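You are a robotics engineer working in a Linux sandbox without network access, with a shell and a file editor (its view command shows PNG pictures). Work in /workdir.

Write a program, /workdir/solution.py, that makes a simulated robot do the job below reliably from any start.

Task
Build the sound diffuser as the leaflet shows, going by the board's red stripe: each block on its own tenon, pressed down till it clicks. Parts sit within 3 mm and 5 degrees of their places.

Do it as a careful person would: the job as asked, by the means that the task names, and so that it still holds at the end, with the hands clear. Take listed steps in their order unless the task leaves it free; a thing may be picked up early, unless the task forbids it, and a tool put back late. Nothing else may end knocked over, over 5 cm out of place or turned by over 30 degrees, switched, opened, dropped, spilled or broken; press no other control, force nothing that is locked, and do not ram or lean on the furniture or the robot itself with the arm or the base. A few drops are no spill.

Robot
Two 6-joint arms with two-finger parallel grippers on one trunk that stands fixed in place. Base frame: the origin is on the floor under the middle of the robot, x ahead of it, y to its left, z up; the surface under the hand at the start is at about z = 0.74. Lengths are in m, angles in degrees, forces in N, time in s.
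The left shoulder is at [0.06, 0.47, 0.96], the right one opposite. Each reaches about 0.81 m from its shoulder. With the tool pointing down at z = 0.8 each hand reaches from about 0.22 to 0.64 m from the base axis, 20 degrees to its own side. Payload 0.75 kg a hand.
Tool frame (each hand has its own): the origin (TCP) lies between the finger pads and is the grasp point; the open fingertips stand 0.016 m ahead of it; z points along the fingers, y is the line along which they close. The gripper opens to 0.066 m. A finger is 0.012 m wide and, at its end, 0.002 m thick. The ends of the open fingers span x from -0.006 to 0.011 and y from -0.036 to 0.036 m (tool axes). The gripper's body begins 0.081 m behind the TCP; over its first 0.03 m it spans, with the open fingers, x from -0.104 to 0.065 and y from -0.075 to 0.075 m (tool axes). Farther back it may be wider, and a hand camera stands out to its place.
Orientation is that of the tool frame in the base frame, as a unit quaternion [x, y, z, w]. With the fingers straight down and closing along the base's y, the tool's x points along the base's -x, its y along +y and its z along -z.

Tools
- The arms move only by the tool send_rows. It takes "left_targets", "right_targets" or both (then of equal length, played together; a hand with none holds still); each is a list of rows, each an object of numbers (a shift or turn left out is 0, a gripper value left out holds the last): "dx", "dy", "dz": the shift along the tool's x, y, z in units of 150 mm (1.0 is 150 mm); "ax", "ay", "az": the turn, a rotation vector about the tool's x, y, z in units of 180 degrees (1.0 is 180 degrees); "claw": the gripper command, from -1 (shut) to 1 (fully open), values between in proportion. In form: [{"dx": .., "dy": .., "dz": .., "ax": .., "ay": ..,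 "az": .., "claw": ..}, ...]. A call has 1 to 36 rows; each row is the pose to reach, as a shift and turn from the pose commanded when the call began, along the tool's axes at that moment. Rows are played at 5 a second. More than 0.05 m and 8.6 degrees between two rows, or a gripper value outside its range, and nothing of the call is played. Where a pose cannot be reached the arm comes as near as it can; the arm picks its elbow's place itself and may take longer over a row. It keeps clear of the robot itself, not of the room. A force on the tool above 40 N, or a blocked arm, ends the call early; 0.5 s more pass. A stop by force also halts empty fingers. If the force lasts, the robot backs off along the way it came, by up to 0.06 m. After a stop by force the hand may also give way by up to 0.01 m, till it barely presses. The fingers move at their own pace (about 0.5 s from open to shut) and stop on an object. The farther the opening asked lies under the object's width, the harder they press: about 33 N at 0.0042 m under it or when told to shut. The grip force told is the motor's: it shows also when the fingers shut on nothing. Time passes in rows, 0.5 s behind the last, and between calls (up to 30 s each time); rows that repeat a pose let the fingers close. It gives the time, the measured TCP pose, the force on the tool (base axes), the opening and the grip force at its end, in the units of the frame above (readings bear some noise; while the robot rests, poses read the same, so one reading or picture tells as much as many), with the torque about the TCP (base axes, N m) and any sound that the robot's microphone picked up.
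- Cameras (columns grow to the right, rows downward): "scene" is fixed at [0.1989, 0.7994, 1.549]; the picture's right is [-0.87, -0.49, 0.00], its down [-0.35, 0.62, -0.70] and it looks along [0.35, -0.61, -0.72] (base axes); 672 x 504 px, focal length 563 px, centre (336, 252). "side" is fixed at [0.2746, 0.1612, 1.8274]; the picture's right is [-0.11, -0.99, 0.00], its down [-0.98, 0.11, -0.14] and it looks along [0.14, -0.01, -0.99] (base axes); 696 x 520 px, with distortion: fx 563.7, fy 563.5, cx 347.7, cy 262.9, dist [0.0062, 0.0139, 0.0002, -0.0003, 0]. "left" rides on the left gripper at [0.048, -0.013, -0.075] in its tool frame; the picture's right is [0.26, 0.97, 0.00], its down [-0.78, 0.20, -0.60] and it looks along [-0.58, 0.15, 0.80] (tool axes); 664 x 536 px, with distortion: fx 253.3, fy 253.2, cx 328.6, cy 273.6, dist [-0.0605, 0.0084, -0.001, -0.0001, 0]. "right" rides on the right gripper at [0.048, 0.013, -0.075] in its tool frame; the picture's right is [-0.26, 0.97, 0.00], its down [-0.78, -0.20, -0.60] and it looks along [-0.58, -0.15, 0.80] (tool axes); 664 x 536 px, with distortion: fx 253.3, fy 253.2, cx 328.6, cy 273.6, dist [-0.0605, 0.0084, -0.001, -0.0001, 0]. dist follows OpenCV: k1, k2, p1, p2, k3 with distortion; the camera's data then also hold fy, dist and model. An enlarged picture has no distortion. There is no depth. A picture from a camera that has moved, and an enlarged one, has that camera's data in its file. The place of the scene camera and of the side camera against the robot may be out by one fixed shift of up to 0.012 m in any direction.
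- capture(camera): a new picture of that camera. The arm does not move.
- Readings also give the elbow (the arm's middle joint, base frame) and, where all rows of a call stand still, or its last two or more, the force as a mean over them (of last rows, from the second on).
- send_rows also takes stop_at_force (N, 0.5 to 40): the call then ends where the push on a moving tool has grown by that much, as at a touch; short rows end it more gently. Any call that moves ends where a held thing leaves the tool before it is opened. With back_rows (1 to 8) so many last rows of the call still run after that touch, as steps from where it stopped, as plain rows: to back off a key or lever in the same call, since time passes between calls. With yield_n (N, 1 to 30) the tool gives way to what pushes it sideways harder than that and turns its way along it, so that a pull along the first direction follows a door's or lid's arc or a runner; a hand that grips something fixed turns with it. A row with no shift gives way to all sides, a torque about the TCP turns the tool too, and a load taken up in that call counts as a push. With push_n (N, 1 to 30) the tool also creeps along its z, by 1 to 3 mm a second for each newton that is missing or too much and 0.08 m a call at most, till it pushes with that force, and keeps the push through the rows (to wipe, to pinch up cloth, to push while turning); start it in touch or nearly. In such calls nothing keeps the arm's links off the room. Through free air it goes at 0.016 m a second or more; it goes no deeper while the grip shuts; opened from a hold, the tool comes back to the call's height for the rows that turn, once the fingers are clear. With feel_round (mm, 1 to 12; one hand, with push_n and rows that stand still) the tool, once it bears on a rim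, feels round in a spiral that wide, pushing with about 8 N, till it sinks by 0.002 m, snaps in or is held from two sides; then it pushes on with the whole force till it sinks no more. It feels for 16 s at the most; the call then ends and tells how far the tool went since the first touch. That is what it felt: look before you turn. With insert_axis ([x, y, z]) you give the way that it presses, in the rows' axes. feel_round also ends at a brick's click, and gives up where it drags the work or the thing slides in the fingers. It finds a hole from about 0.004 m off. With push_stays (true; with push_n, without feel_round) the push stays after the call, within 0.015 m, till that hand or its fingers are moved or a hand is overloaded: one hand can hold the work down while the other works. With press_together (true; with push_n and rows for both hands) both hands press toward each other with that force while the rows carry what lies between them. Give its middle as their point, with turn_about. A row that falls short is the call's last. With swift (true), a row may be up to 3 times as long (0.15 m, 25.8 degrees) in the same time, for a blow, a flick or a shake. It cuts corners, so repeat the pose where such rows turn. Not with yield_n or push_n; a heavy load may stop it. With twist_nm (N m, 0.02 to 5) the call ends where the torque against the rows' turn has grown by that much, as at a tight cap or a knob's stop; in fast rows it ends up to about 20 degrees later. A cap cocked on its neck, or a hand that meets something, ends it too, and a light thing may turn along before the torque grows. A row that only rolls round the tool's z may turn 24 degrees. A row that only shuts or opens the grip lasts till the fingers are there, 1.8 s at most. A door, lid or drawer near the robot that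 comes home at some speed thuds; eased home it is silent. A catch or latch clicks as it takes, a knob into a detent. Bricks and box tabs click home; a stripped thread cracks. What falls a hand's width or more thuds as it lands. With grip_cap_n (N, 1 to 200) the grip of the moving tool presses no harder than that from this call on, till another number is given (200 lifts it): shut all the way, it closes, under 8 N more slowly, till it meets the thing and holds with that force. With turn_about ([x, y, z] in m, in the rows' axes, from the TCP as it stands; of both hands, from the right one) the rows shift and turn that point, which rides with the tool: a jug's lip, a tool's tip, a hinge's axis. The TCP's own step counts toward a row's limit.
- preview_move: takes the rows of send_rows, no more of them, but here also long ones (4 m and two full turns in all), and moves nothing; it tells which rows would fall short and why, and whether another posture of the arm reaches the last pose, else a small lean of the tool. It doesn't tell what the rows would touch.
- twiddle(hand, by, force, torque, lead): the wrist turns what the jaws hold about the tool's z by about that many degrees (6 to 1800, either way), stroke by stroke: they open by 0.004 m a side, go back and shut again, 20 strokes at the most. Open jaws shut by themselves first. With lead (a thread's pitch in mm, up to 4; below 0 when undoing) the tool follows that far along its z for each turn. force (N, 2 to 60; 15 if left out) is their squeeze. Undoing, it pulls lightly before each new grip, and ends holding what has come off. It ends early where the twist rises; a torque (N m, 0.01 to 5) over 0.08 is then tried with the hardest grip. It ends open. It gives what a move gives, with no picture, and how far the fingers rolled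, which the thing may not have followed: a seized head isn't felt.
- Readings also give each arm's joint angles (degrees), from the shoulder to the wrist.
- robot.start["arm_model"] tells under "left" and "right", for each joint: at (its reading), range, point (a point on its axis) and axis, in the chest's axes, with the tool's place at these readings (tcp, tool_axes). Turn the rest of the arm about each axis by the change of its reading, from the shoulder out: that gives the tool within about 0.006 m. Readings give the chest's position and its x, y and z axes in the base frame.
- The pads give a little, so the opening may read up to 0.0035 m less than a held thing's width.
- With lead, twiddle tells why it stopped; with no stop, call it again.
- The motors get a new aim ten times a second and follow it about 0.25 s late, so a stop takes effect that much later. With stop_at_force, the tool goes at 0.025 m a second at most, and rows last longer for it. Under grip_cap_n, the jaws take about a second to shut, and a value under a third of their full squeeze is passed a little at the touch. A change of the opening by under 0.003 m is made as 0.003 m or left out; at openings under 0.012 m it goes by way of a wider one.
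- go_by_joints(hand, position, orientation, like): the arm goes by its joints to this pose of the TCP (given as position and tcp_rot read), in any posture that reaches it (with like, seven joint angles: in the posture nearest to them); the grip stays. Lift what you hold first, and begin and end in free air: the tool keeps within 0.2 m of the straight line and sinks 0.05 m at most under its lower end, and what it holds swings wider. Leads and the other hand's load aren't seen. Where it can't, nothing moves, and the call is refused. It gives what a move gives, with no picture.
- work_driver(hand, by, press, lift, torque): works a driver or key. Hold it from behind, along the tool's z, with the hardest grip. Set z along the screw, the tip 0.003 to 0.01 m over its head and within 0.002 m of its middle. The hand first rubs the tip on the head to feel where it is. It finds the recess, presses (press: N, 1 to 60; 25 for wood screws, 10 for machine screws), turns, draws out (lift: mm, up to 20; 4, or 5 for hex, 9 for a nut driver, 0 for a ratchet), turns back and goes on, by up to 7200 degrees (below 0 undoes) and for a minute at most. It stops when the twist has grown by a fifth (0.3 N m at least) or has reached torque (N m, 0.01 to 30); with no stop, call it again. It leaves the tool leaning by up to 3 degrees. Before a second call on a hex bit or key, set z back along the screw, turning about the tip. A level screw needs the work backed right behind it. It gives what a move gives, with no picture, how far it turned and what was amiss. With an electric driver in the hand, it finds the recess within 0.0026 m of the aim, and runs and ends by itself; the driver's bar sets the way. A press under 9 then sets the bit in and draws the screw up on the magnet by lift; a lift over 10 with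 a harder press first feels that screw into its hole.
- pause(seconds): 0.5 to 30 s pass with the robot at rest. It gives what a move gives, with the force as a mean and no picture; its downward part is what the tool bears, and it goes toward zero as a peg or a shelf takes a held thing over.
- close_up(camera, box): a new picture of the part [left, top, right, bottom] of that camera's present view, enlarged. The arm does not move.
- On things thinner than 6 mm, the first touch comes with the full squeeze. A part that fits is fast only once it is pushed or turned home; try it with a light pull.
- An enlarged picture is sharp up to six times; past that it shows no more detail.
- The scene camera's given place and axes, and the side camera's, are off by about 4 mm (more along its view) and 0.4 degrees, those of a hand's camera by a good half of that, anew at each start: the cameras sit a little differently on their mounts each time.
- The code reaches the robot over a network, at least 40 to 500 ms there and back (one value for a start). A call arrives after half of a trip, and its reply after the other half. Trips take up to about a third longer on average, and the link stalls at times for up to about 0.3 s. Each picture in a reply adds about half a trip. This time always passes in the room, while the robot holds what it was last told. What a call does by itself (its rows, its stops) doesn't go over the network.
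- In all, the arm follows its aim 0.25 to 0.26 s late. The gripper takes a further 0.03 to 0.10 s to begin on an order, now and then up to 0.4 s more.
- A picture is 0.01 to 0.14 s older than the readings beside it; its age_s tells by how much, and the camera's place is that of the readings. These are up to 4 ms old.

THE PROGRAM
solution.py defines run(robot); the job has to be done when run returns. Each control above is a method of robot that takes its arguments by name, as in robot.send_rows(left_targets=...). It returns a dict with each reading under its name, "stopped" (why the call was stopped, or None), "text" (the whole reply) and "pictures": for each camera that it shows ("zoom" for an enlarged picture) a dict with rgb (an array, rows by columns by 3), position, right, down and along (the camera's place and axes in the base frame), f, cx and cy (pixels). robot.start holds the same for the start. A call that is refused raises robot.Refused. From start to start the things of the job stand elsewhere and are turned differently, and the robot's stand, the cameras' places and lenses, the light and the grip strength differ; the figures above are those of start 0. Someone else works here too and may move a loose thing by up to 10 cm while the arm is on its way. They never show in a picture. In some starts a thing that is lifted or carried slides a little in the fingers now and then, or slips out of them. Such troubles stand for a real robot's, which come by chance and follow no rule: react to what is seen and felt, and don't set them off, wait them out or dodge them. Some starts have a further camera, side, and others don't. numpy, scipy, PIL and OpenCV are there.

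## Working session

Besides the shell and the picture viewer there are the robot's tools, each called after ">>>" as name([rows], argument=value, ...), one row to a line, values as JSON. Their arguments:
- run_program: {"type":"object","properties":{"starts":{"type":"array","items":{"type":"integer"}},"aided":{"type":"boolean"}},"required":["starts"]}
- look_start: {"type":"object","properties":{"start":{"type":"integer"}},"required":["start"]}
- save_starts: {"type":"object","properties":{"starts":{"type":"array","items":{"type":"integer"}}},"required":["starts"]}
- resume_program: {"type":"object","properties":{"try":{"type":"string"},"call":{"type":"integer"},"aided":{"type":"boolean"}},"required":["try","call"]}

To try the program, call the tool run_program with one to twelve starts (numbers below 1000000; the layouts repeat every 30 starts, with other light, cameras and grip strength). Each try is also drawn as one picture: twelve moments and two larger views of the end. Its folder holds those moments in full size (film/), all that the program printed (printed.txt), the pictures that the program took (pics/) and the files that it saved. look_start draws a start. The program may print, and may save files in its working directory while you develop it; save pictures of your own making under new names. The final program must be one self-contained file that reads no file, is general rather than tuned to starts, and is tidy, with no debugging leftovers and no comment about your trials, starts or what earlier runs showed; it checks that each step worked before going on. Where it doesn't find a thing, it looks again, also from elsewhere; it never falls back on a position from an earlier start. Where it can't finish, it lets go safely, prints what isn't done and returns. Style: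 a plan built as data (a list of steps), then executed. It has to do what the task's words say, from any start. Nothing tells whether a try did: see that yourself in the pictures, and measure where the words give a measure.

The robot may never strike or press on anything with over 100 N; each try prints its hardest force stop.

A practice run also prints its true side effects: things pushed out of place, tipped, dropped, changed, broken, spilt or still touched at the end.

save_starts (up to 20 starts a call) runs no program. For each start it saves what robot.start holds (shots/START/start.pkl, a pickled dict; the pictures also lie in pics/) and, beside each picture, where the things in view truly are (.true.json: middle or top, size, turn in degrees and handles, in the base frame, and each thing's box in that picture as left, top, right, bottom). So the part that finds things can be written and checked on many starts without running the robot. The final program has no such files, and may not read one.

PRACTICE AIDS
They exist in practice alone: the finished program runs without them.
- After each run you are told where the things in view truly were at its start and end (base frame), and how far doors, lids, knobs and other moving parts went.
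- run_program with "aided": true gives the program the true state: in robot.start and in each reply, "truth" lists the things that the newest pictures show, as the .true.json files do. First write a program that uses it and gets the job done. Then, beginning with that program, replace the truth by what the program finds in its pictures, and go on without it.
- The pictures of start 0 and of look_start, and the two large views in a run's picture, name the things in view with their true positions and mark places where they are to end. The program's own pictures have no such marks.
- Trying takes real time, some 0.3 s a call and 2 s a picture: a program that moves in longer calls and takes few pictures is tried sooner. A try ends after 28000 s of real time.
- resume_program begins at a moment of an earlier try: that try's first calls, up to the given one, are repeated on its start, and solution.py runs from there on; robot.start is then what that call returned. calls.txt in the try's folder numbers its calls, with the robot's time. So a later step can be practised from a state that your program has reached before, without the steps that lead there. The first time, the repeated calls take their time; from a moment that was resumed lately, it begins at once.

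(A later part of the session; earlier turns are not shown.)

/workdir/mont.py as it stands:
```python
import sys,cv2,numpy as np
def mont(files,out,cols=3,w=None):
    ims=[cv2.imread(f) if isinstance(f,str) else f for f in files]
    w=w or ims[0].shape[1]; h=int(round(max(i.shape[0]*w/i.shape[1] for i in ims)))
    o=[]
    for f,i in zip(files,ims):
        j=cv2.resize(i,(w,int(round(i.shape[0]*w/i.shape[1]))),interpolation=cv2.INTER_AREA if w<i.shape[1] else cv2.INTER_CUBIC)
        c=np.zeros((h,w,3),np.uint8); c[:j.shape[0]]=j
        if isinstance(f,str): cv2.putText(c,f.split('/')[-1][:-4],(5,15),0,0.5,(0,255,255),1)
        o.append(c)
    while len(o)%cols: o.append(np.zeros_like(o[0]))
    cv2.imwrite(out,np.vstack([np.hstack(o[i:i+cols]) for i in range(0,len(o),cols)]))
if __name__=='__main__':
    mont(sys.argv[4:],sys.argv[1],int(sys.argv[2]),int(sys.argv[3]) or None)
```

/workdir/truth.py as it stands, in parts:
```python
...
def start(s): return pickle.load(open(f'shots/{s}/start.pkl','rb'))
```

View /workdir/view/a.png

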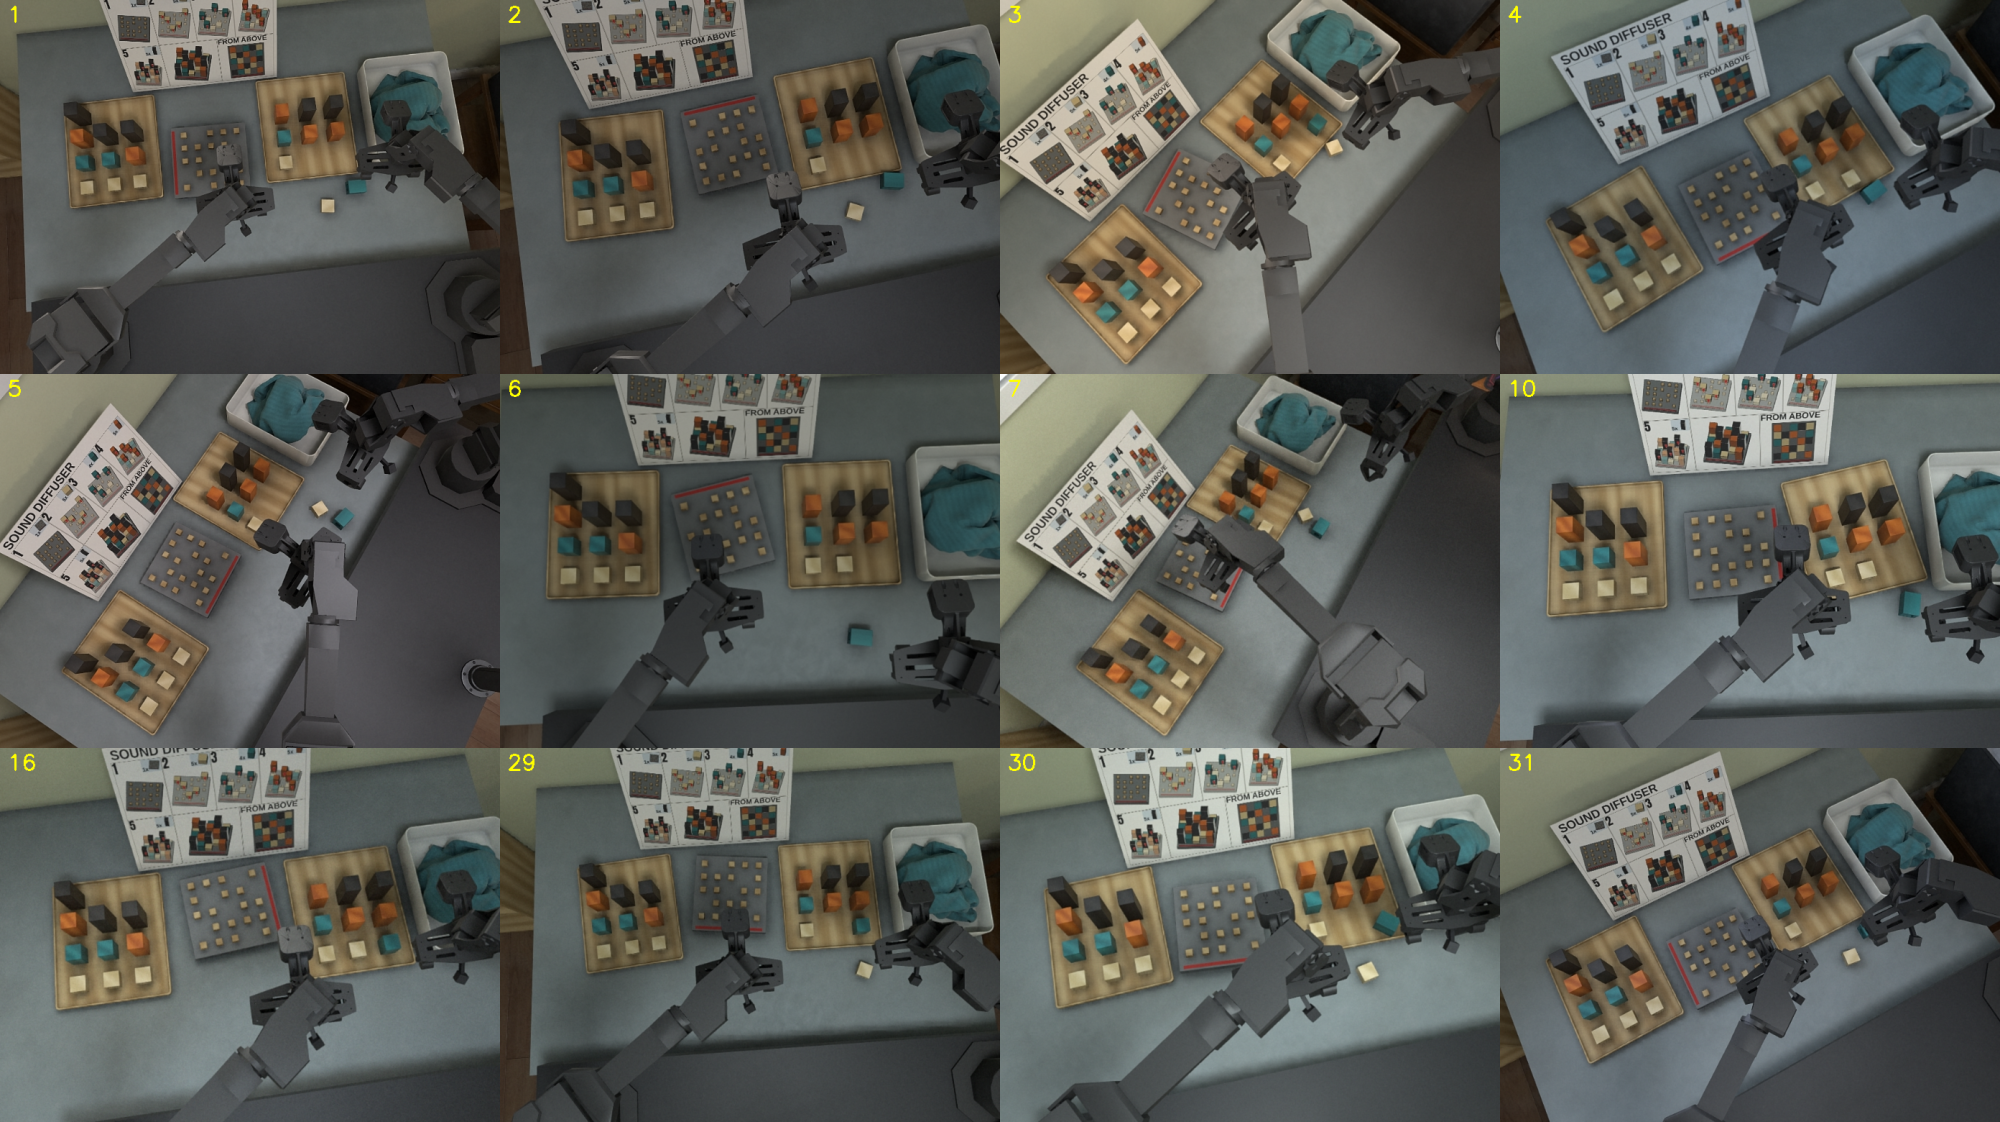

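```bash
cd /workdir; cat > solution.py <<'E'
import numpy as np, cv2, time, os, sys
from scipy.spatial.transform import Rotation as Rot
def run(robot):
    print(os.getcwd(), sys.path, os.listdir('.'))
    s=robot.start
    t=time.time()
    r=robot.send_rows(left_targets=[{'dz':0.2*(i+1)} for i in range(4)])
    print(time.time()-t); t=time.time()
    print(r['text']); print(list(r), list(r['pictures']))
    r=robot.send_rows(left_targets=[{'dx':-0.2*(i+1)} for i in range(4)])
    print(time.time()-t); t=time.time()
    print(r['text']); print(list(r['pictures']))
    r=robot.pause(seconds=1)
    print(time.time()-t); t=time.time()
    print(r['text']); print(list(r['pictures']))
    r=robot.capture(camera='left')
    print(time.time()-t); t=time.time()
    print(r['text']); print(list(r),list(r['pictures']))
    r=robot.close_up(camera='left',box=[200,150,460,360])
    print(time.time()-t); t=time.time()
    print(r['text']); print(list(r),list(r['pictures']))
    r=robot.preview_move(left_targets=[{'dx':-0.5*(i+1)} for i in range(4)])
    print(time.time()-t); t=time.time()
    print(r['text']); print(list(r),list(r['pictures']))
    r=robot.send_rows(left_targets=[{'claw':-1}]*30)
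    print(time.time()-t); t=time.time()
    print(r['text'])
    r=robot.capture(camera='left')
    r=robot.capture(camera='scene')
E
```

```text
(no output)
```

>>> run_program(starts=[0])

```text
start 0: the program ran to its end; ended at 12 s after 9 calls; force stops 0; side effects: none; picture: runs/004_start0/film.png
truly, at the start (base frame, m): diffuser board middle [0.535, 0.196, 0.756], turned -94.0 degrees; low block middle [0.462, 0.524, 0.756], turned -88.0 degrees; low block middle [0.47, -0.023, 0.756], turned -90.0 degrees; low block middle [0.465, 0.449, 0.756], turned -88.0 degrees; low block middle [0.353, -0.107, 0.752], turned -79.0 degrees; low block middle [0.468, 0.378, 0.756], turned -88.0 degrees; short block middle [0.455, -0.182, 0.761], turned 48.0 degrees; short block middle [0.529, 0.525, 0.768], turned -88.0 degrees; short block middle [0.537, -0.025, 0.768], turned -90.0 degrees; short block middle [0.532, 0.454, 0.768], turned -88.0 degrees; medium block middle [0.537, -0.094, 0.78], turned -90.0 degrees; medium block middle [0.535, 0.382, 0.78], turned -88.0 degrees; medium block middle [0.537, -0.167, 0.78], turned -90.0 degrees; medium block middle [0.596, 0.528, 0.78], turned -88.0 degrees; medium block middle [0.604, -0.025, 0.78], turned -90.0 degrees; tall block middle [0.599, 0.458, 0.792], turned -88.0 degrees
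truly, at the end (base frame, m): diffuser board middle [0.535, 0.196, 0.756], turned -94.0 degrees; low block middle [0.462, 0.524, 0.756], turned -88.0 degrees; low block middle [0.47, -0.023, 0.756], turned -90.0 degrees; low block middle [0.465, 0.449, 0.756], turned -88.0 degrees; low block middle [0.353, -0.107, 0.752], turned -79.0 degrees; low block middle [0.468, 0.378, 0.756], turned -88.0 degrees; short block middle [0.455, -0.182, 0.761], turned 48.0 degrees; short block middle [0.529, 0.525, 0.768], turned -88.0 degrees; short block middle [0.537, -0.025, 0.768], turned -90.0 degrees; short block middle [0.532, 0.454, 0.768], turned -88.0 degrees; medium block middle [0.537, -0.094, 0.78], turned -90.0 degrees; medium block middle [0.535, 0.382, 0.78], turned -88.0 degrees; medium block middle [0.537, -0.167, 0.78], turned -90.0 degrees; medium block middle [0.596, 0.528, 0.78], turned -88.0 degrees; medium block middle [0.604, -0.025, 0.78], turned -90.0 degrees; tall block middle [0.599, 0.458, 0.792], turned -88.0 degrees
[0.1, -0.18, 0.01]
right_grip_width: 0.0661
right_finger_force: 0.1
right_joint angles: [50.7, 10.2, 0.0, 77.9, 0.0, 92.5, 50.7]
right_elbow: [0.131, -0.3828, 1.2449]
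left joints allow a turn about the tool's z of: [210.0, -130.0]
chest position: [0.0001, -0.0, 0.9601]
chest axes: [[1.0, 0.0, 0.0], [0.0, 1.0, 0.0], [0.0, 0.0, 1.0]]
[]
0.7101061344146729
clock: 4.4
left_position: [0.436, 0.1602, 0.9582]
left_tcp_rot: [0.001, 1.0, 0.003, -0.003]
left_ft_force: [-14.1, 10.7, -3.4]
left_mean force: [-14.29, 11.36, -3.9]
left_wrist_torque: [-0.12, -0.27, 0.0]
left_grip_width: 0.0661
left_finger_force: 0.0
left_joint angles: [39.5, 27.5, 0.0, 70.3, 0.0, 82.6, 39.4]
left_elbow: [0.2081, 0.3481, 1.1989]
right_position: [0.3193, -0.1531, 1.055]
right_tcp_rot: [0.0, 1.0, -0.004, -0.003]
right_ft_force: [-1.8, -2.2, -2.0]
right_mean force: [-1.37, -1.43, -1.77]
right_wrist_torque: [0.11, -0.15, 0.04]
right_grip_width: 0.0661
right_finger_force: 0.0
right_joint angles: [50.7, 10.2, 0.0, 77.9, 0.0, 92.6, 50.6]
right_elbow: [0.131, -0.3828, 1.2449]
chest position: [0.0001, -0.0, 0.9601]
chest axes: [[1.0, 0.0, 0.0], [0.0, 1.0, 0.0], [0.0, 0.0, 1.0]]
[]
1.0115370750427246
taken
['stopped', 'text', 'taken', 'pictures'] ['left']
0.6946513652801514
2.48 times; it has an f, cx and cy of its own
['stopped', 'text', '2.48 times; it has an f, cx and cy of its own', 'pictures'] ['zoom']
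0.19475436210632324
left hand would fall short: row 2, 3, 4 (row 2: the arm is stretched; short by 0.047 m and 0.0 degrees; no clear posture reaches the last pose from here)
['stopped', 'text', 'left hand would fall short', 'pictures'] []
3.0473170280456543
clock: 11.7
left_position: [0.4364, 0.1604, 0.9577]
left_tcp_rot: [0.001, 1.0, 0.004, -0.003]
left_ft_force: [-2.8, 2.2, 0.9]
left_mean force: [-4.09, 3.3, 0.81]
left_wrist_torque: [0.11, 0.26, 0.02]
left_grip_width: 0.0
left_finger_force: 22.7
left_joint angles: [39.5, 27.8, 0.0, 70.0, -0.1, 82.9, 39.4]
left_elbow: [0.2091, 0.3482, 1.1981]
right_position: [0.3193, -0.1531, 1.0551]
right_tcp_rot: [0.0, 1.0, -0.004, -0.004]
right_ft_force: [-0.8, 0.0, -0.2]
right_mean force: [-1.08, -1.02, -1.14]
right_wrist_torque: [0.09, -0.14, 0.0]
right_grip_width: 0.0661
right_finger_force: 0.0
right_joint angles: [50.7, 10.2, 0.0, 77.8, 0.0, 92.6, 50.6]
right_elbow: [0.131, -0.3828, 1.2449]
left joints allow a turn about the tool's z of: [210.0, -130.0]
chest position: [0.0001, -0.0, 0.9601]
chest axes: [[1.0, 0.0, 0.0], [0.0, 1.0, 0.0], [0.0, 0.0, 1.0]]
```

```bash
cd /workdir; d=$(ls -d runs/* | tail -1); cat $d/printed.txt; cat $d/calls.txt; ls $d/pics
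```

```text
0.960845947265625
clock: 1.4
left_position: [0.3185, 0.1592, 0.9651]
left_tcp_rot: [0.001, 1.0, 0.0, 0.002]
left_ft_force: [0.3, -1.5, 4.9]
left_wrist_torque: [0.16, 0.13, 0.0]
left_grip_width: 0.0661
left_finger_force: 0.0
left_joint angles: [50.3, 10.7, 0.0, 94.5, -0.1, 74.7, 50.2]
left_elbow: [0.1332, 0.382, 1.2439]
right_position: [0.3192, -0.1531, 1.0548]
right_tcp_rot: [0.0, 1.0, -0.004, -0.003]
right_ft_force: [-2.0, -2.4, -1.9]
right_wrist_torque: [0.16, -0.17, 0.01]
right_grip_width: 0.0661
right_finger_force: 0.0
right_joint angles: [50.7, 10.2, 0.0, 77.9, 0.0, 92.5, 50.7]
right_elbow: [0.131, -0.3828, 1.2449]
left joints allow a turn about the tool's z of: [220.0, -120.0]
chest position: [0.0001, -0.0, 0.9601]
chest axes: [[1.0, 0.0, 0.0], [0.0, 1.0, 0.0], [0.0, 0.0, 1.0]]
['stopped', 'text', 'clock', 'left_position', 'left_tcp_rot', 'left_ft_force', 'left_wrist_torque', 'left_grip_width', 'left_finger_force', 'left_joint angles', 'left_elbow', 'right_position', 'right_tcp_rot', 'right_ft_force', 'right_wrist_torque', 'right_grip_width', 'right_finger_force', 'right_joint angles', 'right_elbow', "left joints allow a turn about the tool's z of", 'chest position', 'chest axes', 'pictures'] []
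0.8082683086395264
clock: 2.8
left_position: [0.4349, 0.1609, 0.9586]
left_tcp_rot: [0.0, 1.0, 0.003, -0.003]
left_ft_force: [-14.1, 11.2, -3.7]
left_wrist_torque: [-0.13, -0.2, 0.05]
left_grip_width: 0.0661
left_finger_force: 0.0
left_joint angles: [39.5, 27.2, 0.0, 70.7, 0.0, 82.5, 39.4]
left_elbow: [0.207, 0.3489, 1.2]
right_position: [0.3193, -0.153, 1.0549]
right_tcp_rot: [0.0, 1.0, -0.004, -0.003]
right_ft_force: [-0.6, -1.7, -1.9]
right_wrist_torque: [0.1, -0.18, 0.01]
right_grip_width: 0.0661
right_finger_force: 0.1
right_joint angles: [50.7, 10.2, 0.0, 77.9, 0.0, 92.5, 50.7]
right_elbow: [0.131, -0.3828, 1.2449]
left joints allow a turn about the tool's z of: [210.0, -130.0]
chest position: [0.0001, -0.0, 0.9601]
chest axes: [[1.0, 0.0, 0.0], [0.0, 1.0, 0.0], [0.0, 0.0, 1.0]]
[]
0.7101061344146729
clock: 4.4
left_position: [0.436, 0.1602, 0.9582]
left_tcp_rot: [0.001, 1.0, 0.003, -0.003]
left_ft_force: [-14.1, 10.7, -3.4]
left_mean force: [-14.29, 11.36, -3.9]
left_wrist_torque: [-0.12, -0.27, 0.0]
left_grip_width: 0.0661
left_finger_force: 0.0
left_joint angles: [39.5, 27.5, 0.0, 70.3, 0.0, 82.6, 39.4]
left_elbow: [0.2081, 0.3481, 1.1989]
right_position: [0.3193, -0.1531, 1.055]
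right_tcp_rot: [0.0, 1.0, -0.004, -0.003]
right_ft_force: [-1.8, -2.2, -2.0]
right_mean force: [-1.37, -1.43, -1.77]
right_wrist_torque: [0.11, -0.15, 0.04]
right_grip_width: 0.0661
right_finger_force: 0.0
right_joint angles: [50.7, 10.2, 0.0, 77.9, 0.0, 92.6, 50.6]
right_elbow: [0.131, -0.3828, 1.2449]
chest position: [0.0001, -0.0, 0.9601]
chest axes: [[1.0, 0.0, 0.0], [0.0, 1.0, 0.0], [0.0, 0.0, 1.0]]
[]
1.0115370750427246
taken
['stopped', 'text', 'taken', 'pictures'] ['left']
0.6946513652801514
2.48 times; it has an f, cx and cy of its own
['stopped', 'text', '2.48 times; it has an f, cx and cy of its own', 'pictures'] ['zoom']
0.19475436210632324
left hand would fall short: row 2, 3, 4 (row 2: the arm is stretched; short by 0.047 m and 0.0 degrees; no clear posture reaches the last pose from here)
['stopped', 'text', 'left hand would fall short', 'pictures'] []
3.0473170280456543
clock: 11.7
left_position: [0.4364, 0.1604, 0.9577]
left_tcp_rot: [0.001, 1.0, 0.004, -0.003]
left_ft_force: [-2.8, 2.2, 0.9]
left_mean force: [-4.09, 3.3, 0.81]
left_wrist_torque: [0.11, 0.26, 0.02]
left_grip_width: 0.0
left_finger_force: 22.7
left_joint angles: [39.5, 27.8, 0.0, 70.0, -0.1, 82.9, 39.4]
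left_elbow: [0.2091, 0.3482, 1.1981]
right_position: [0.3193, -0.1531, 1.0551]
right_tcp_rot: [0.0, 1.0, -0.004, -0.004]
right_ft_force: [-0.8, 0.0, -0.2]
right_mean force: [-1.08, -1.02, -1.14]
right_wrist_torque: [0.09, -0.14, 0.0]
right_grip_width: 0.0661
right_finger_force: 0.0
right_joint angles: [50.7, 10.2, 0.0, 77.8, 0.0, 92.6, 50.6]
right_elbow: [0.131, -0.3828, 1.2449]
left joints allow a turn about the tool's z of: [210.0, -130.0]
chest position: [0.0001, -0.0, 0.9601]
chest axes: [[1.0, 0.0, 0.0], [0.0, 1.0, 0.0], [0.0, 0.0, 1.0]]
1 1.4 s send_rows
2 2.8 s send_rows
3 4.4 s pause
4 4.5 s capture
5 4.6 s close_up
6 4.7 s preview_move
7 11.7 s send_rows
8 11.8 s capture
9 11.9 s capture
000_left.json
000_left.png
000_right.json
000_right.png
000_scene.json
000_scene.png
000_side.json
000_side.png
004_left.json
004_left.png
005_zoom.json
005_zoom.png
009_left.json
009_left.png
010_scene.json
010_scene.png
```

```bash
cd /workdir; python3 mont.py view/a.png 2 0 runs/004_start0/pics/{004_left,005_zoom,009_left,010_scene}.png
```

```text
(no output)
```

View /workdir/view/a.png

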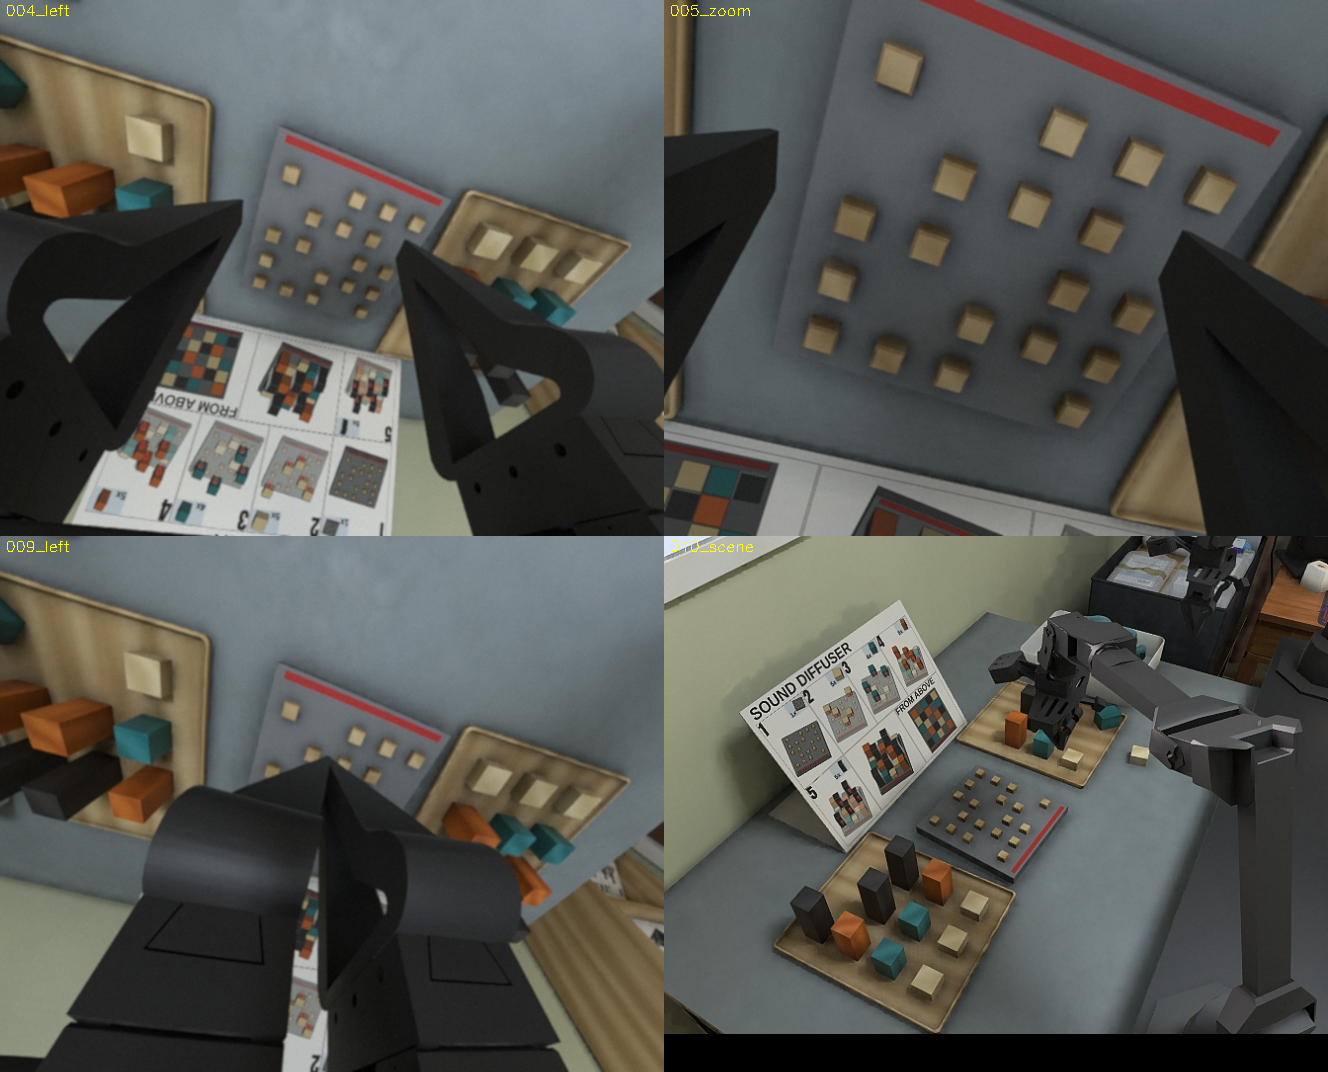

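```bash
cd /workdir; cat > devlib.py <<'E'
import numpy as np, cv2, time, os, sys, pickle
from scipy.spatial.transform import Rotation as Rot
LOG=open('log.txt','a')
def log(*a):
    print(*a,file=LOG,flush=True)
def rv(v): return Rot.from_rotvec(v).as_matrix()
def lg(R): return Rot.from_matrix(R).as_rotvec()
def T(R=np.eye(3),p=(0,0,0)):
    M=np.eye(4); M[:3,:3]=R; M[:3,3]=p; return M
def inv(M): return T(M[:3,:3].T,-M[:3,:3].T@M[:3,3])
DOWN=np.diag([-1.,1,-1])
def down(p,yaw=0,tilt=0):
    return T(rv([0,0,np.radians(yaw)])@rv([0,-np.radians(tilt),0])@DOWN,p)
class Arm:
    def __init__(s,robot,side):
        s.robot=robot; s.side=side; s.take(robot.start); s.cmd=s.read.copy(); s.claw=1.
    def take(s,r):
        s.r=r; s.read=T(Rot.from_quat(r[s.side+'_tcp_rot']).as_matrix(),r[s.side+'_position']); s.q=np.array(r[s.side+'_joint angles']); s.f=np.array(r[s.side+'_ft_force']); s.w=r[s.side+'_grip_width']
    def send(s,poses,claw=None,**k):
        rows=[]
        if claw is not None: s.claw=claw
        for P in poses:
            D=inv(s.cmd)@P; d=D[:3,3]/0.15; a=lg(D[:3,:3])/np.pi
            rows.append(dict(dx=d[0],dy=d[1],dz=d[2],ax=a[0],ay=a[1],az=a[2],claw=s.claw))
        rows=[{a:float(b) for a,b in x.items()} for x in rows]
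        r=s.robot.send_rows(**{s.side+'_targets':rows},**k)
        s.cmd=poses[-1].copy(); s.take(r)
        if r['stopped']: log('STOP',r['stopped'])
        return r
    def line(s,A,B,step=0.04,turn=8):
        w=lg(A[:3,:3].T@B[:3,:3]); n=int(max(1,np.ceil(np.linalg.norm(B[:3,3]-A[:3,3])/step),np.ceil(np.degrees(np.linalg.norm(w))/turn)))
        return [T(A[:3,:3]@rv(w*i/n),A[:3,3]+(B[:3,3]-A[:3,3])*i/n) for i in range(1,n+1)]
    def go(s,*goals,step=0.04,hold=0,claw=None,**k):
        P=[];A=s.cmd
        for B in goals: P+=s.line(A,B,step); A=B
        P+=[A]*hold
        while P: r=s.send(P[:36],claw,**k); P=P[36:]
        return r
    def err(s):
        return np.round((s.read[:3,3]-s.cmd[:3,3])*1000,1),np.round(np.degrees(lg(s.read[:3,:3]@s.cmd[:3,:3].T)),2)
REC=[]
def rec(tag,pic,**k):
    REC.append(dict(tag=tag,pic=pic,**k))
def dump(): pickle.dump(REC,open('rec.pkl','wb'))
def proj(c,P):
    d=np.array(P)-c['position']; z=d@c['along']
    return np.stack([c['cx']+c['f']*(d@c['right'])/z, c['cy']+c['f']*(d@c['down'])/z],-1)
def zoom(robot,name,cam,P,r):
    u=proj(cam,P); h=r*cam['f']/((np.array(P)-cam['position'])@cam['along']); H,W=cam['rgb'].shape[:2]
    box=[max(0,u[0]-h*W/H),max(0,u[1]-h),min(W,u[0]+h*W/H),min(H,u[1]+h)]
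    return robot.close_up(camera=name,box=[int(b) for b in box])['pictures']['zoom']
E
cat > exp.py <<'E'
def run(robot):
    L=Arm(robot,'left'); R=Arm(robot,'right'); S=robot.start['pictures']
    L.go(down([0.3,0.45,1.0])); R.go(down([0.28,-0.4,1.0]))
    B=[0.535,0.196,0.76]
    rec('side',zoom(robot,'side',S['side'],B,0.125))
    rec('side',zoom(robot,'side',S['side'],[0.59,0.25,0.76],0.07))
    rec('scene',zoom(robot,'scene',S['scene'],B,0.11))
    rec('scene',zoom(robot,'scene',S['scene'],[0.48,0.26,0.76],0.06))
    rec('scene',zoom(robot,'scene',S['scene'],[0.47,0.45,0.76],0.06))
    # gripper silhouettes
    c=S['scene']; P=np.array([0.36,0.25,1.0]); v=P-c['position']; v/=np.linalg.norm(v)
    h=np.array([v[0],v[1],0]); h/=np.linalg.norm(h); side=np.cross([0,0,1],h)
    z=np.cross(side,v); z*=-np.sign(z[2]); z=z
    log('v',v,'z',z)
    for claw in (1,0.1):
        for nm,x in (('front',-v),('side',side)):
            y=np.cross(z,x); G=T(np.stack([x,y,z],1),P)
            L.go(G,hold=2,claw=claw); log(nm,L.err(),L.q,L.w)
            rec('grip',zoom(robot,'scene',c,P-0.045*z,0.08),read=L.read,w=L.w)
            rec('grip',zoom(robot,'scene',c,P-0.09*z,0.16),read=L.read,w=L.w)
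    L.go(down([0.4,0.25,0.95]),claw=1)
    rng=np.random.default_rng(0)
    for i in range(30):
        yaw=rng.uniform(-100,80); tilt=rng.uniform(0,30) if -70<yaw<10 else 0
        while 1:
            p=np.array([0.5,0.2,0.9])+rng.uniform(-1,1,3)*[0.07,0.07,0.03]
            G=down(p,yaw,tilt)
            if np.linalg.norm(p-0.2*G[:3,2]-[0.06,0.47,0.96])<0.585: break
        L.go(G,hold=1); log(i,p.round(3),round(yaw),round(tilt),L.err(),L.q,L.f)
        rec('hand',robot.capture(camera='left')['pictures']['left'],read=L.read,q=L.q,cmd=L.cmd,f=L.f)
    dump()
E
cat devlib.py exp.py > solution.py
```

```text
(no output)
```

>>> run_program(starts=[0])

```text
start 0: the program ran to its end; ended at 96 s after 80 calls; force stops 0; side effects: none; picture: runs/005_start0/film.png
truly, at the start (base frame, m): diffuser board middle [0.535, 0.196, 0.756], turned -94.0 degrees; low block middle [0.462, 0.524, 0.756], turned -88.0 degrees; low block middle [0.47, -0.023, 0.756], turned -90.0 degrees; low block middle [0.465, 0.449, 0.756], turned -88.0 degrees; low block middle [0.353, -0.107, 0.752], turned -79.0 degrees; low block middle [0.468, 0.378, 0.756], turned -88.0 degrees; short block middle [0.455, -0.182, 0.761], turned 48.0 degrees; short block middle [0.529, 0.525, 0.768], turned -88.0 degrees; short block middle [0.537, -0.025, 0.768], turned -90.0 degrees; short block middle [0.532, 0.454, 0.768], turned -88.0 degrees; medium block middle [0.537, -0.094, 0.78], turned -90.0 degrees; medium block middle [0.535, 0.382, 0.78], turned -88.0 degrees; medium block middle [0.537, -0.167, 0.78], turned -90.0 degrees; medium block middle [0.596, 0.528, 0.78], turned -88.0 degrees; medium block middle [0.604, -0.025, 0.78], turned -90.0 degrees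; tall block middle [0.599, 0.458, 0.792], turned -88.0 degrees
truly, at the end (base frame, m): diffuser board middle [0.535, 0.196, 0.756], turned -94.0 degrees; low block middle [0.462, 0.524, 0.756], turned -88.0 degrees; low block middle [0.47, -0.023, 0.756], turned -90.0 degrees; low block middle [0.465, 0.449, 0.756], turned -88.0 degrees; low block middle [0.353, -0.107, 0.752], turned -79.0 degrees; low block middle [0.468, 0.378, 0.756], turned -88.0 degrees; short block middle [0.455, -0.182, 0.761], turned 48.0 degrees; short block middle [0.529, 0.525, 0.768], turned -88.0 degrees; short block middle [0.537, -0.025, 0.768], turned -90.0 degrees; short block middle [0.532, 0.454, 0.768], turned -88.0 degrees; medium block middle [0.537, -0.094, 0.78], turned -90.0 degrees; medium block middle [0.535, 0.382, 0.78], turned -88.0 degrees; medium block middle [0.537, -0.167, 0.78], turned -90.0 degrees; medium block middle [0.596, 0.528, 0.78], turned -88.0 degrees; medium block middle [0.604, -0.025, 0.78], turned -90.0 degrees; tall block middle [0.599, 0.458, 0.792], turned -88.0 degrees
```

```bash
cd /workdir; d=$(ls -d runs/* | tail -1); echo $d; cat $d/log.txt | sed 's/array//g'; python3 mont.py view/a.png 3 0 $(ls $d/pics/*zoom.png | head -5); python3 mont.py view/b.png 4 500 $(ls $d/pics/*zoom.png | tail -8)
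```

```text
runs/005_start0
v [ 0.20309679 -0.69262182 -0.69211755] z [-0.19474898  0.66415325 -0.7217848 ]
front (([-1.6,  1. ,  2.1]), ([-0.66, -0.37,  0.02])) [ 46.1  27.2   0.   72.7 -21.1 118.1 -31. ] 0.0661
side (([-0.5,  0.3,  2.7]), ([-0.36, -0.32,  0.03])) [  46.1   27.6    0.    72.1  -21.3  118.5 -121.2] 0.0661
front (([-0.3,  0. ,  2.9]), ([-0.52, -0.1 , -0.14])) [ 46.1  27.7   0.   71.9 -21.3 118.6 -31.5] 0.036
side (([-0.1, -0.1,  2.8]), ([-0.36, -0.32,  0.03])) [  46.1   27.7    0.    71.9  -21.3  118.6 -121.2] 0.036
0 [0.468 0.136 0.871] 15 0 (([-0.2,  2.5,  4.8]), ([-0.23, -0.03, -0.18])) [39.1 39.2  0.  66.2  0.2 74.5 53.5] [-16.5  12.7  -1. ]
1 [0.558 0.215 0.914] 46 0 (([-1. , -2.3,  4.5]), ([-0.21, -0.09, -0.23])) [27.3 46.7  0.  44.2  0.2 89.  73.4] [-24.2  11.2  -3.9]
2 [0.544 0.13  0.921] -2 28 (([ -0. ,   1.1, -17.7]), ([0.72, 1.55, 0.31])) [ 40.5  37.6   0.   67.7 -20.4  55.6  47.3] [ 18.4 -14.5  -1.8]
3 [0.506 0.172 0.895] -94 0 (([-0.2, -1.6,  2.3]), ([-0.41, -0.07,  0.14])) [ 33.8  40.7   0.   59.2   0.3  79.9 -60.1] [-18.8  11.7  -2.1]
4 [0.447 0.224 0.909] -95 0 (([  0.1,  -0.8, -11.7]), ([ 0.62,  1.19, -0.04])) [ 32.4  25.8   0.   85.1   0.1  70.5 -62.5] [ 15.1 -10.2  -1.4]
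5 [0.484 0.27  0.929] 11 0 (([-1.3, -0.6, -7.4]), ([ 0.01,  1.15, -0.44])) [25.2 25.6  0.  80.6  0.5 74.8 35.3] [-7.4  2.9 -5.2]
6 [0.521 0.226 0.893] 23 0 (([-2.3,  1.1,  2.6]), ([-0.36,  0.04, -0.08])) [27.8 36.6  0.  66.8  0.4 76.4 50.9] [-17.2   8.8  -2.3]
7 [0.531 0.204 0.889] -76 0 (([1. , 0.6, 3.4]), ([-0.41,  0.03,  0.48])) [ 29.3  42.2   0.   57.6   0.3  80.1 -46. ] [-19.7  11.   -1.9]
8 [0.561 0.18  0.904] -13 27 (([ -0.9,   0.9, -18. ]), ([0.53, 1.88, 0.23])) [ 33.   34.3   0.   76.5 -11.7  46.7  26.9] [ 18.1 -10.9  -2.5]
9 [0.477 0.185 0.923] -42 18 (([ -0.2,   1.9, -11.9]), ([0.69, 1.06, 0.22])) [ 33.1  22.4   0.   89.4   3.4  51.9 -10.5] [12.2 -7.3 -3.2]
10 [0.442 0.247 0.917] -59 19 (([ 0.3, -1.2, -8.9]), ([ 0.37,  1.3 , -0.08])) [ 25.8  13.4   0.  104.4  13.9  48.6 -41.2] [13.1 -8.4 -2.4]
11 [0.438 0.177 0.879] -57 26 (([ 2.4, -1.9,  6.5]), ([-0.45, -0.33, -0.32])) [ 33.4  17.4   0.  106.   19.3  33.2 -37.8] [1.6 0.2 5.7]
12 [0.462 0.137 0.894] -19 24 (([0.2, 1.5, 3. ]), ([-0.45, -0.02, -0.09])) [ 43.   23.8   0.   92.1 -13.7  42.6  32.3] [-10.8  10.7   0.5]
13 [0.511 0.172 0.91 ] -64 3 (([-0.8,  0.6,  2.8]), ([-0.15, -0.16,  0.1 ])) [ 32.9  38.7   0.   59.7   1.5  79.  -31.6] [-17.2  10.   -1.8]
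14 [0.481 0.145 0.908] -64 28 (([  0.1,   0.7, -13.3]), ([ 1.01,  1.53, -0.46])) [ 32.2  26.    0.   89.8  21.5  43.7 -45.1] [ 15.8 -10.4  -2.9]
15 [0.492 0.264 0.9  ] 67 0 (([-1.2, -0.8,  2.8]), ([-0.22, -0.29, -0.56])) [25.6 27.7  0.  80.8  0.2 71.2 91.8] [-15.7   7.6  -1.6]
16 [0.569 0.263 0.898] -23 19 (([-2.7, -0.4,  2.8]), ([-0.17,  0.43,  0.03])) [22.  30.1  0.  79.3  1.  52.4 -1.9] [-16.3   5.6   1.1]
17 [0.5   0.204 0.917] 36 0 (([0.4, 1.2, 4.5]), ([-0.4 , -0.25, -0.14])) [30.9 33.9  0.  66.4  0.3 79.2 67.2] [-16.6  11.   -2.6]
18 [0.53  0.26  0.877] -25 22 (([ -2.7,  -1.1, -13.7]), ([0.46, 1.62, 0.06])) [24.  26.   0.  94.7  1.1 39.  -2.1] [14.6 -7.4 -3.7]
19 [0.56  0.266 0.871] 31 0 (([-1.5, -2.9,  3.1]), ([-0.44, -0.12, -0.48])) [22.5 42.5  0.  60.5  0.4 76.8 53.1] [-20.6   8.2  -0.9]
20 [0.567 0.264 0.879] 55 0 (([-1.2, -2.2,  2.6]), ([-0.41,  0.04, -0.53])) [22.2 44.1  0.  56.   0.5 79.8 77. ] [-20.3   8.5  -1.4]
21 [0.555 0.245 0.899] 75 0 (([ -1.3,   1.6, -15.6]), ([ 0.39,  1.75, -0.28])) [24.2 44.2  0.  55.6  0.5 82.  98.9] [ 0.1 -0.4 -5.5]
22 [0.559 0.167 0.902] -58 24 (([-2.3,  0.7, -4.9]), ([0.21, 0.6 , 0.19])) [ 27.1  36.1   0.   70.7  15.1  53.9 -37.7] [-11.7   4.   -2.4]
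23 [0.436 0.232 0.907] -20 28 (([-0.5,  0.4, -7.8]), ([ 0.26,  0.97, -0.1 ])) [ 35.3   9.4   0.  114.8 -13.1  30.4  24.7] [12.7 -8.3 -3.8]
24 [0.502 0.26  0.874] -95 0 (([-1.2, -1.5,  3.8]), ([-0.65, -0.13,  0.11])) [ 25.4  31.4   0.   79.6   0.4  68.7 -69.6] [-15.1   7.    0.2]
25 [0.439 0.178 0.896] 51 0 (([ -1.1,   1.6, -13.2]), ([ 0.99,  1.37, -0.25])) [37.5 30.2  0.  80.7  0.1 70.8 88.6] [10.4 -7.4 -2.9]
26 [0.509 0.166 0.885] 74 0 (([-0.2, -1.3,  3.6]), ([-0.25, -0.05, -0.31])) [ 34.2  42.5   0.   57.7   0.2  79.6 107.6] [-16.9  11.4  -0.5]
27 [0.462 0.147 0.887] 60 0 (([  0.8,  -0. , -14.2]), ([0.95, 1.34, 0.3 ])) [38.6 38.6  0.  67.8  0.2 75.2 98.8] [12.  -7.5 -3.8]
28 [0.543 0.208 0.887] 6 17 (([ -1.5,   0. , -15.7]), ([0.68, 1.92, 0.29])) [ 32.   36.5   0.   73.2 -11.2  59.5  42.4] [ 18.2 -11.7  -2.3]
29 [0.518 0.264 0.892] -26 25 (([ -0.7,  -0.7, -12.3]), ([0.42, 1.25, 0.04])) [24.  21.4  0.  99.4  1.5 36.  -2.7] [14.7 -7.4 -3.9]
```

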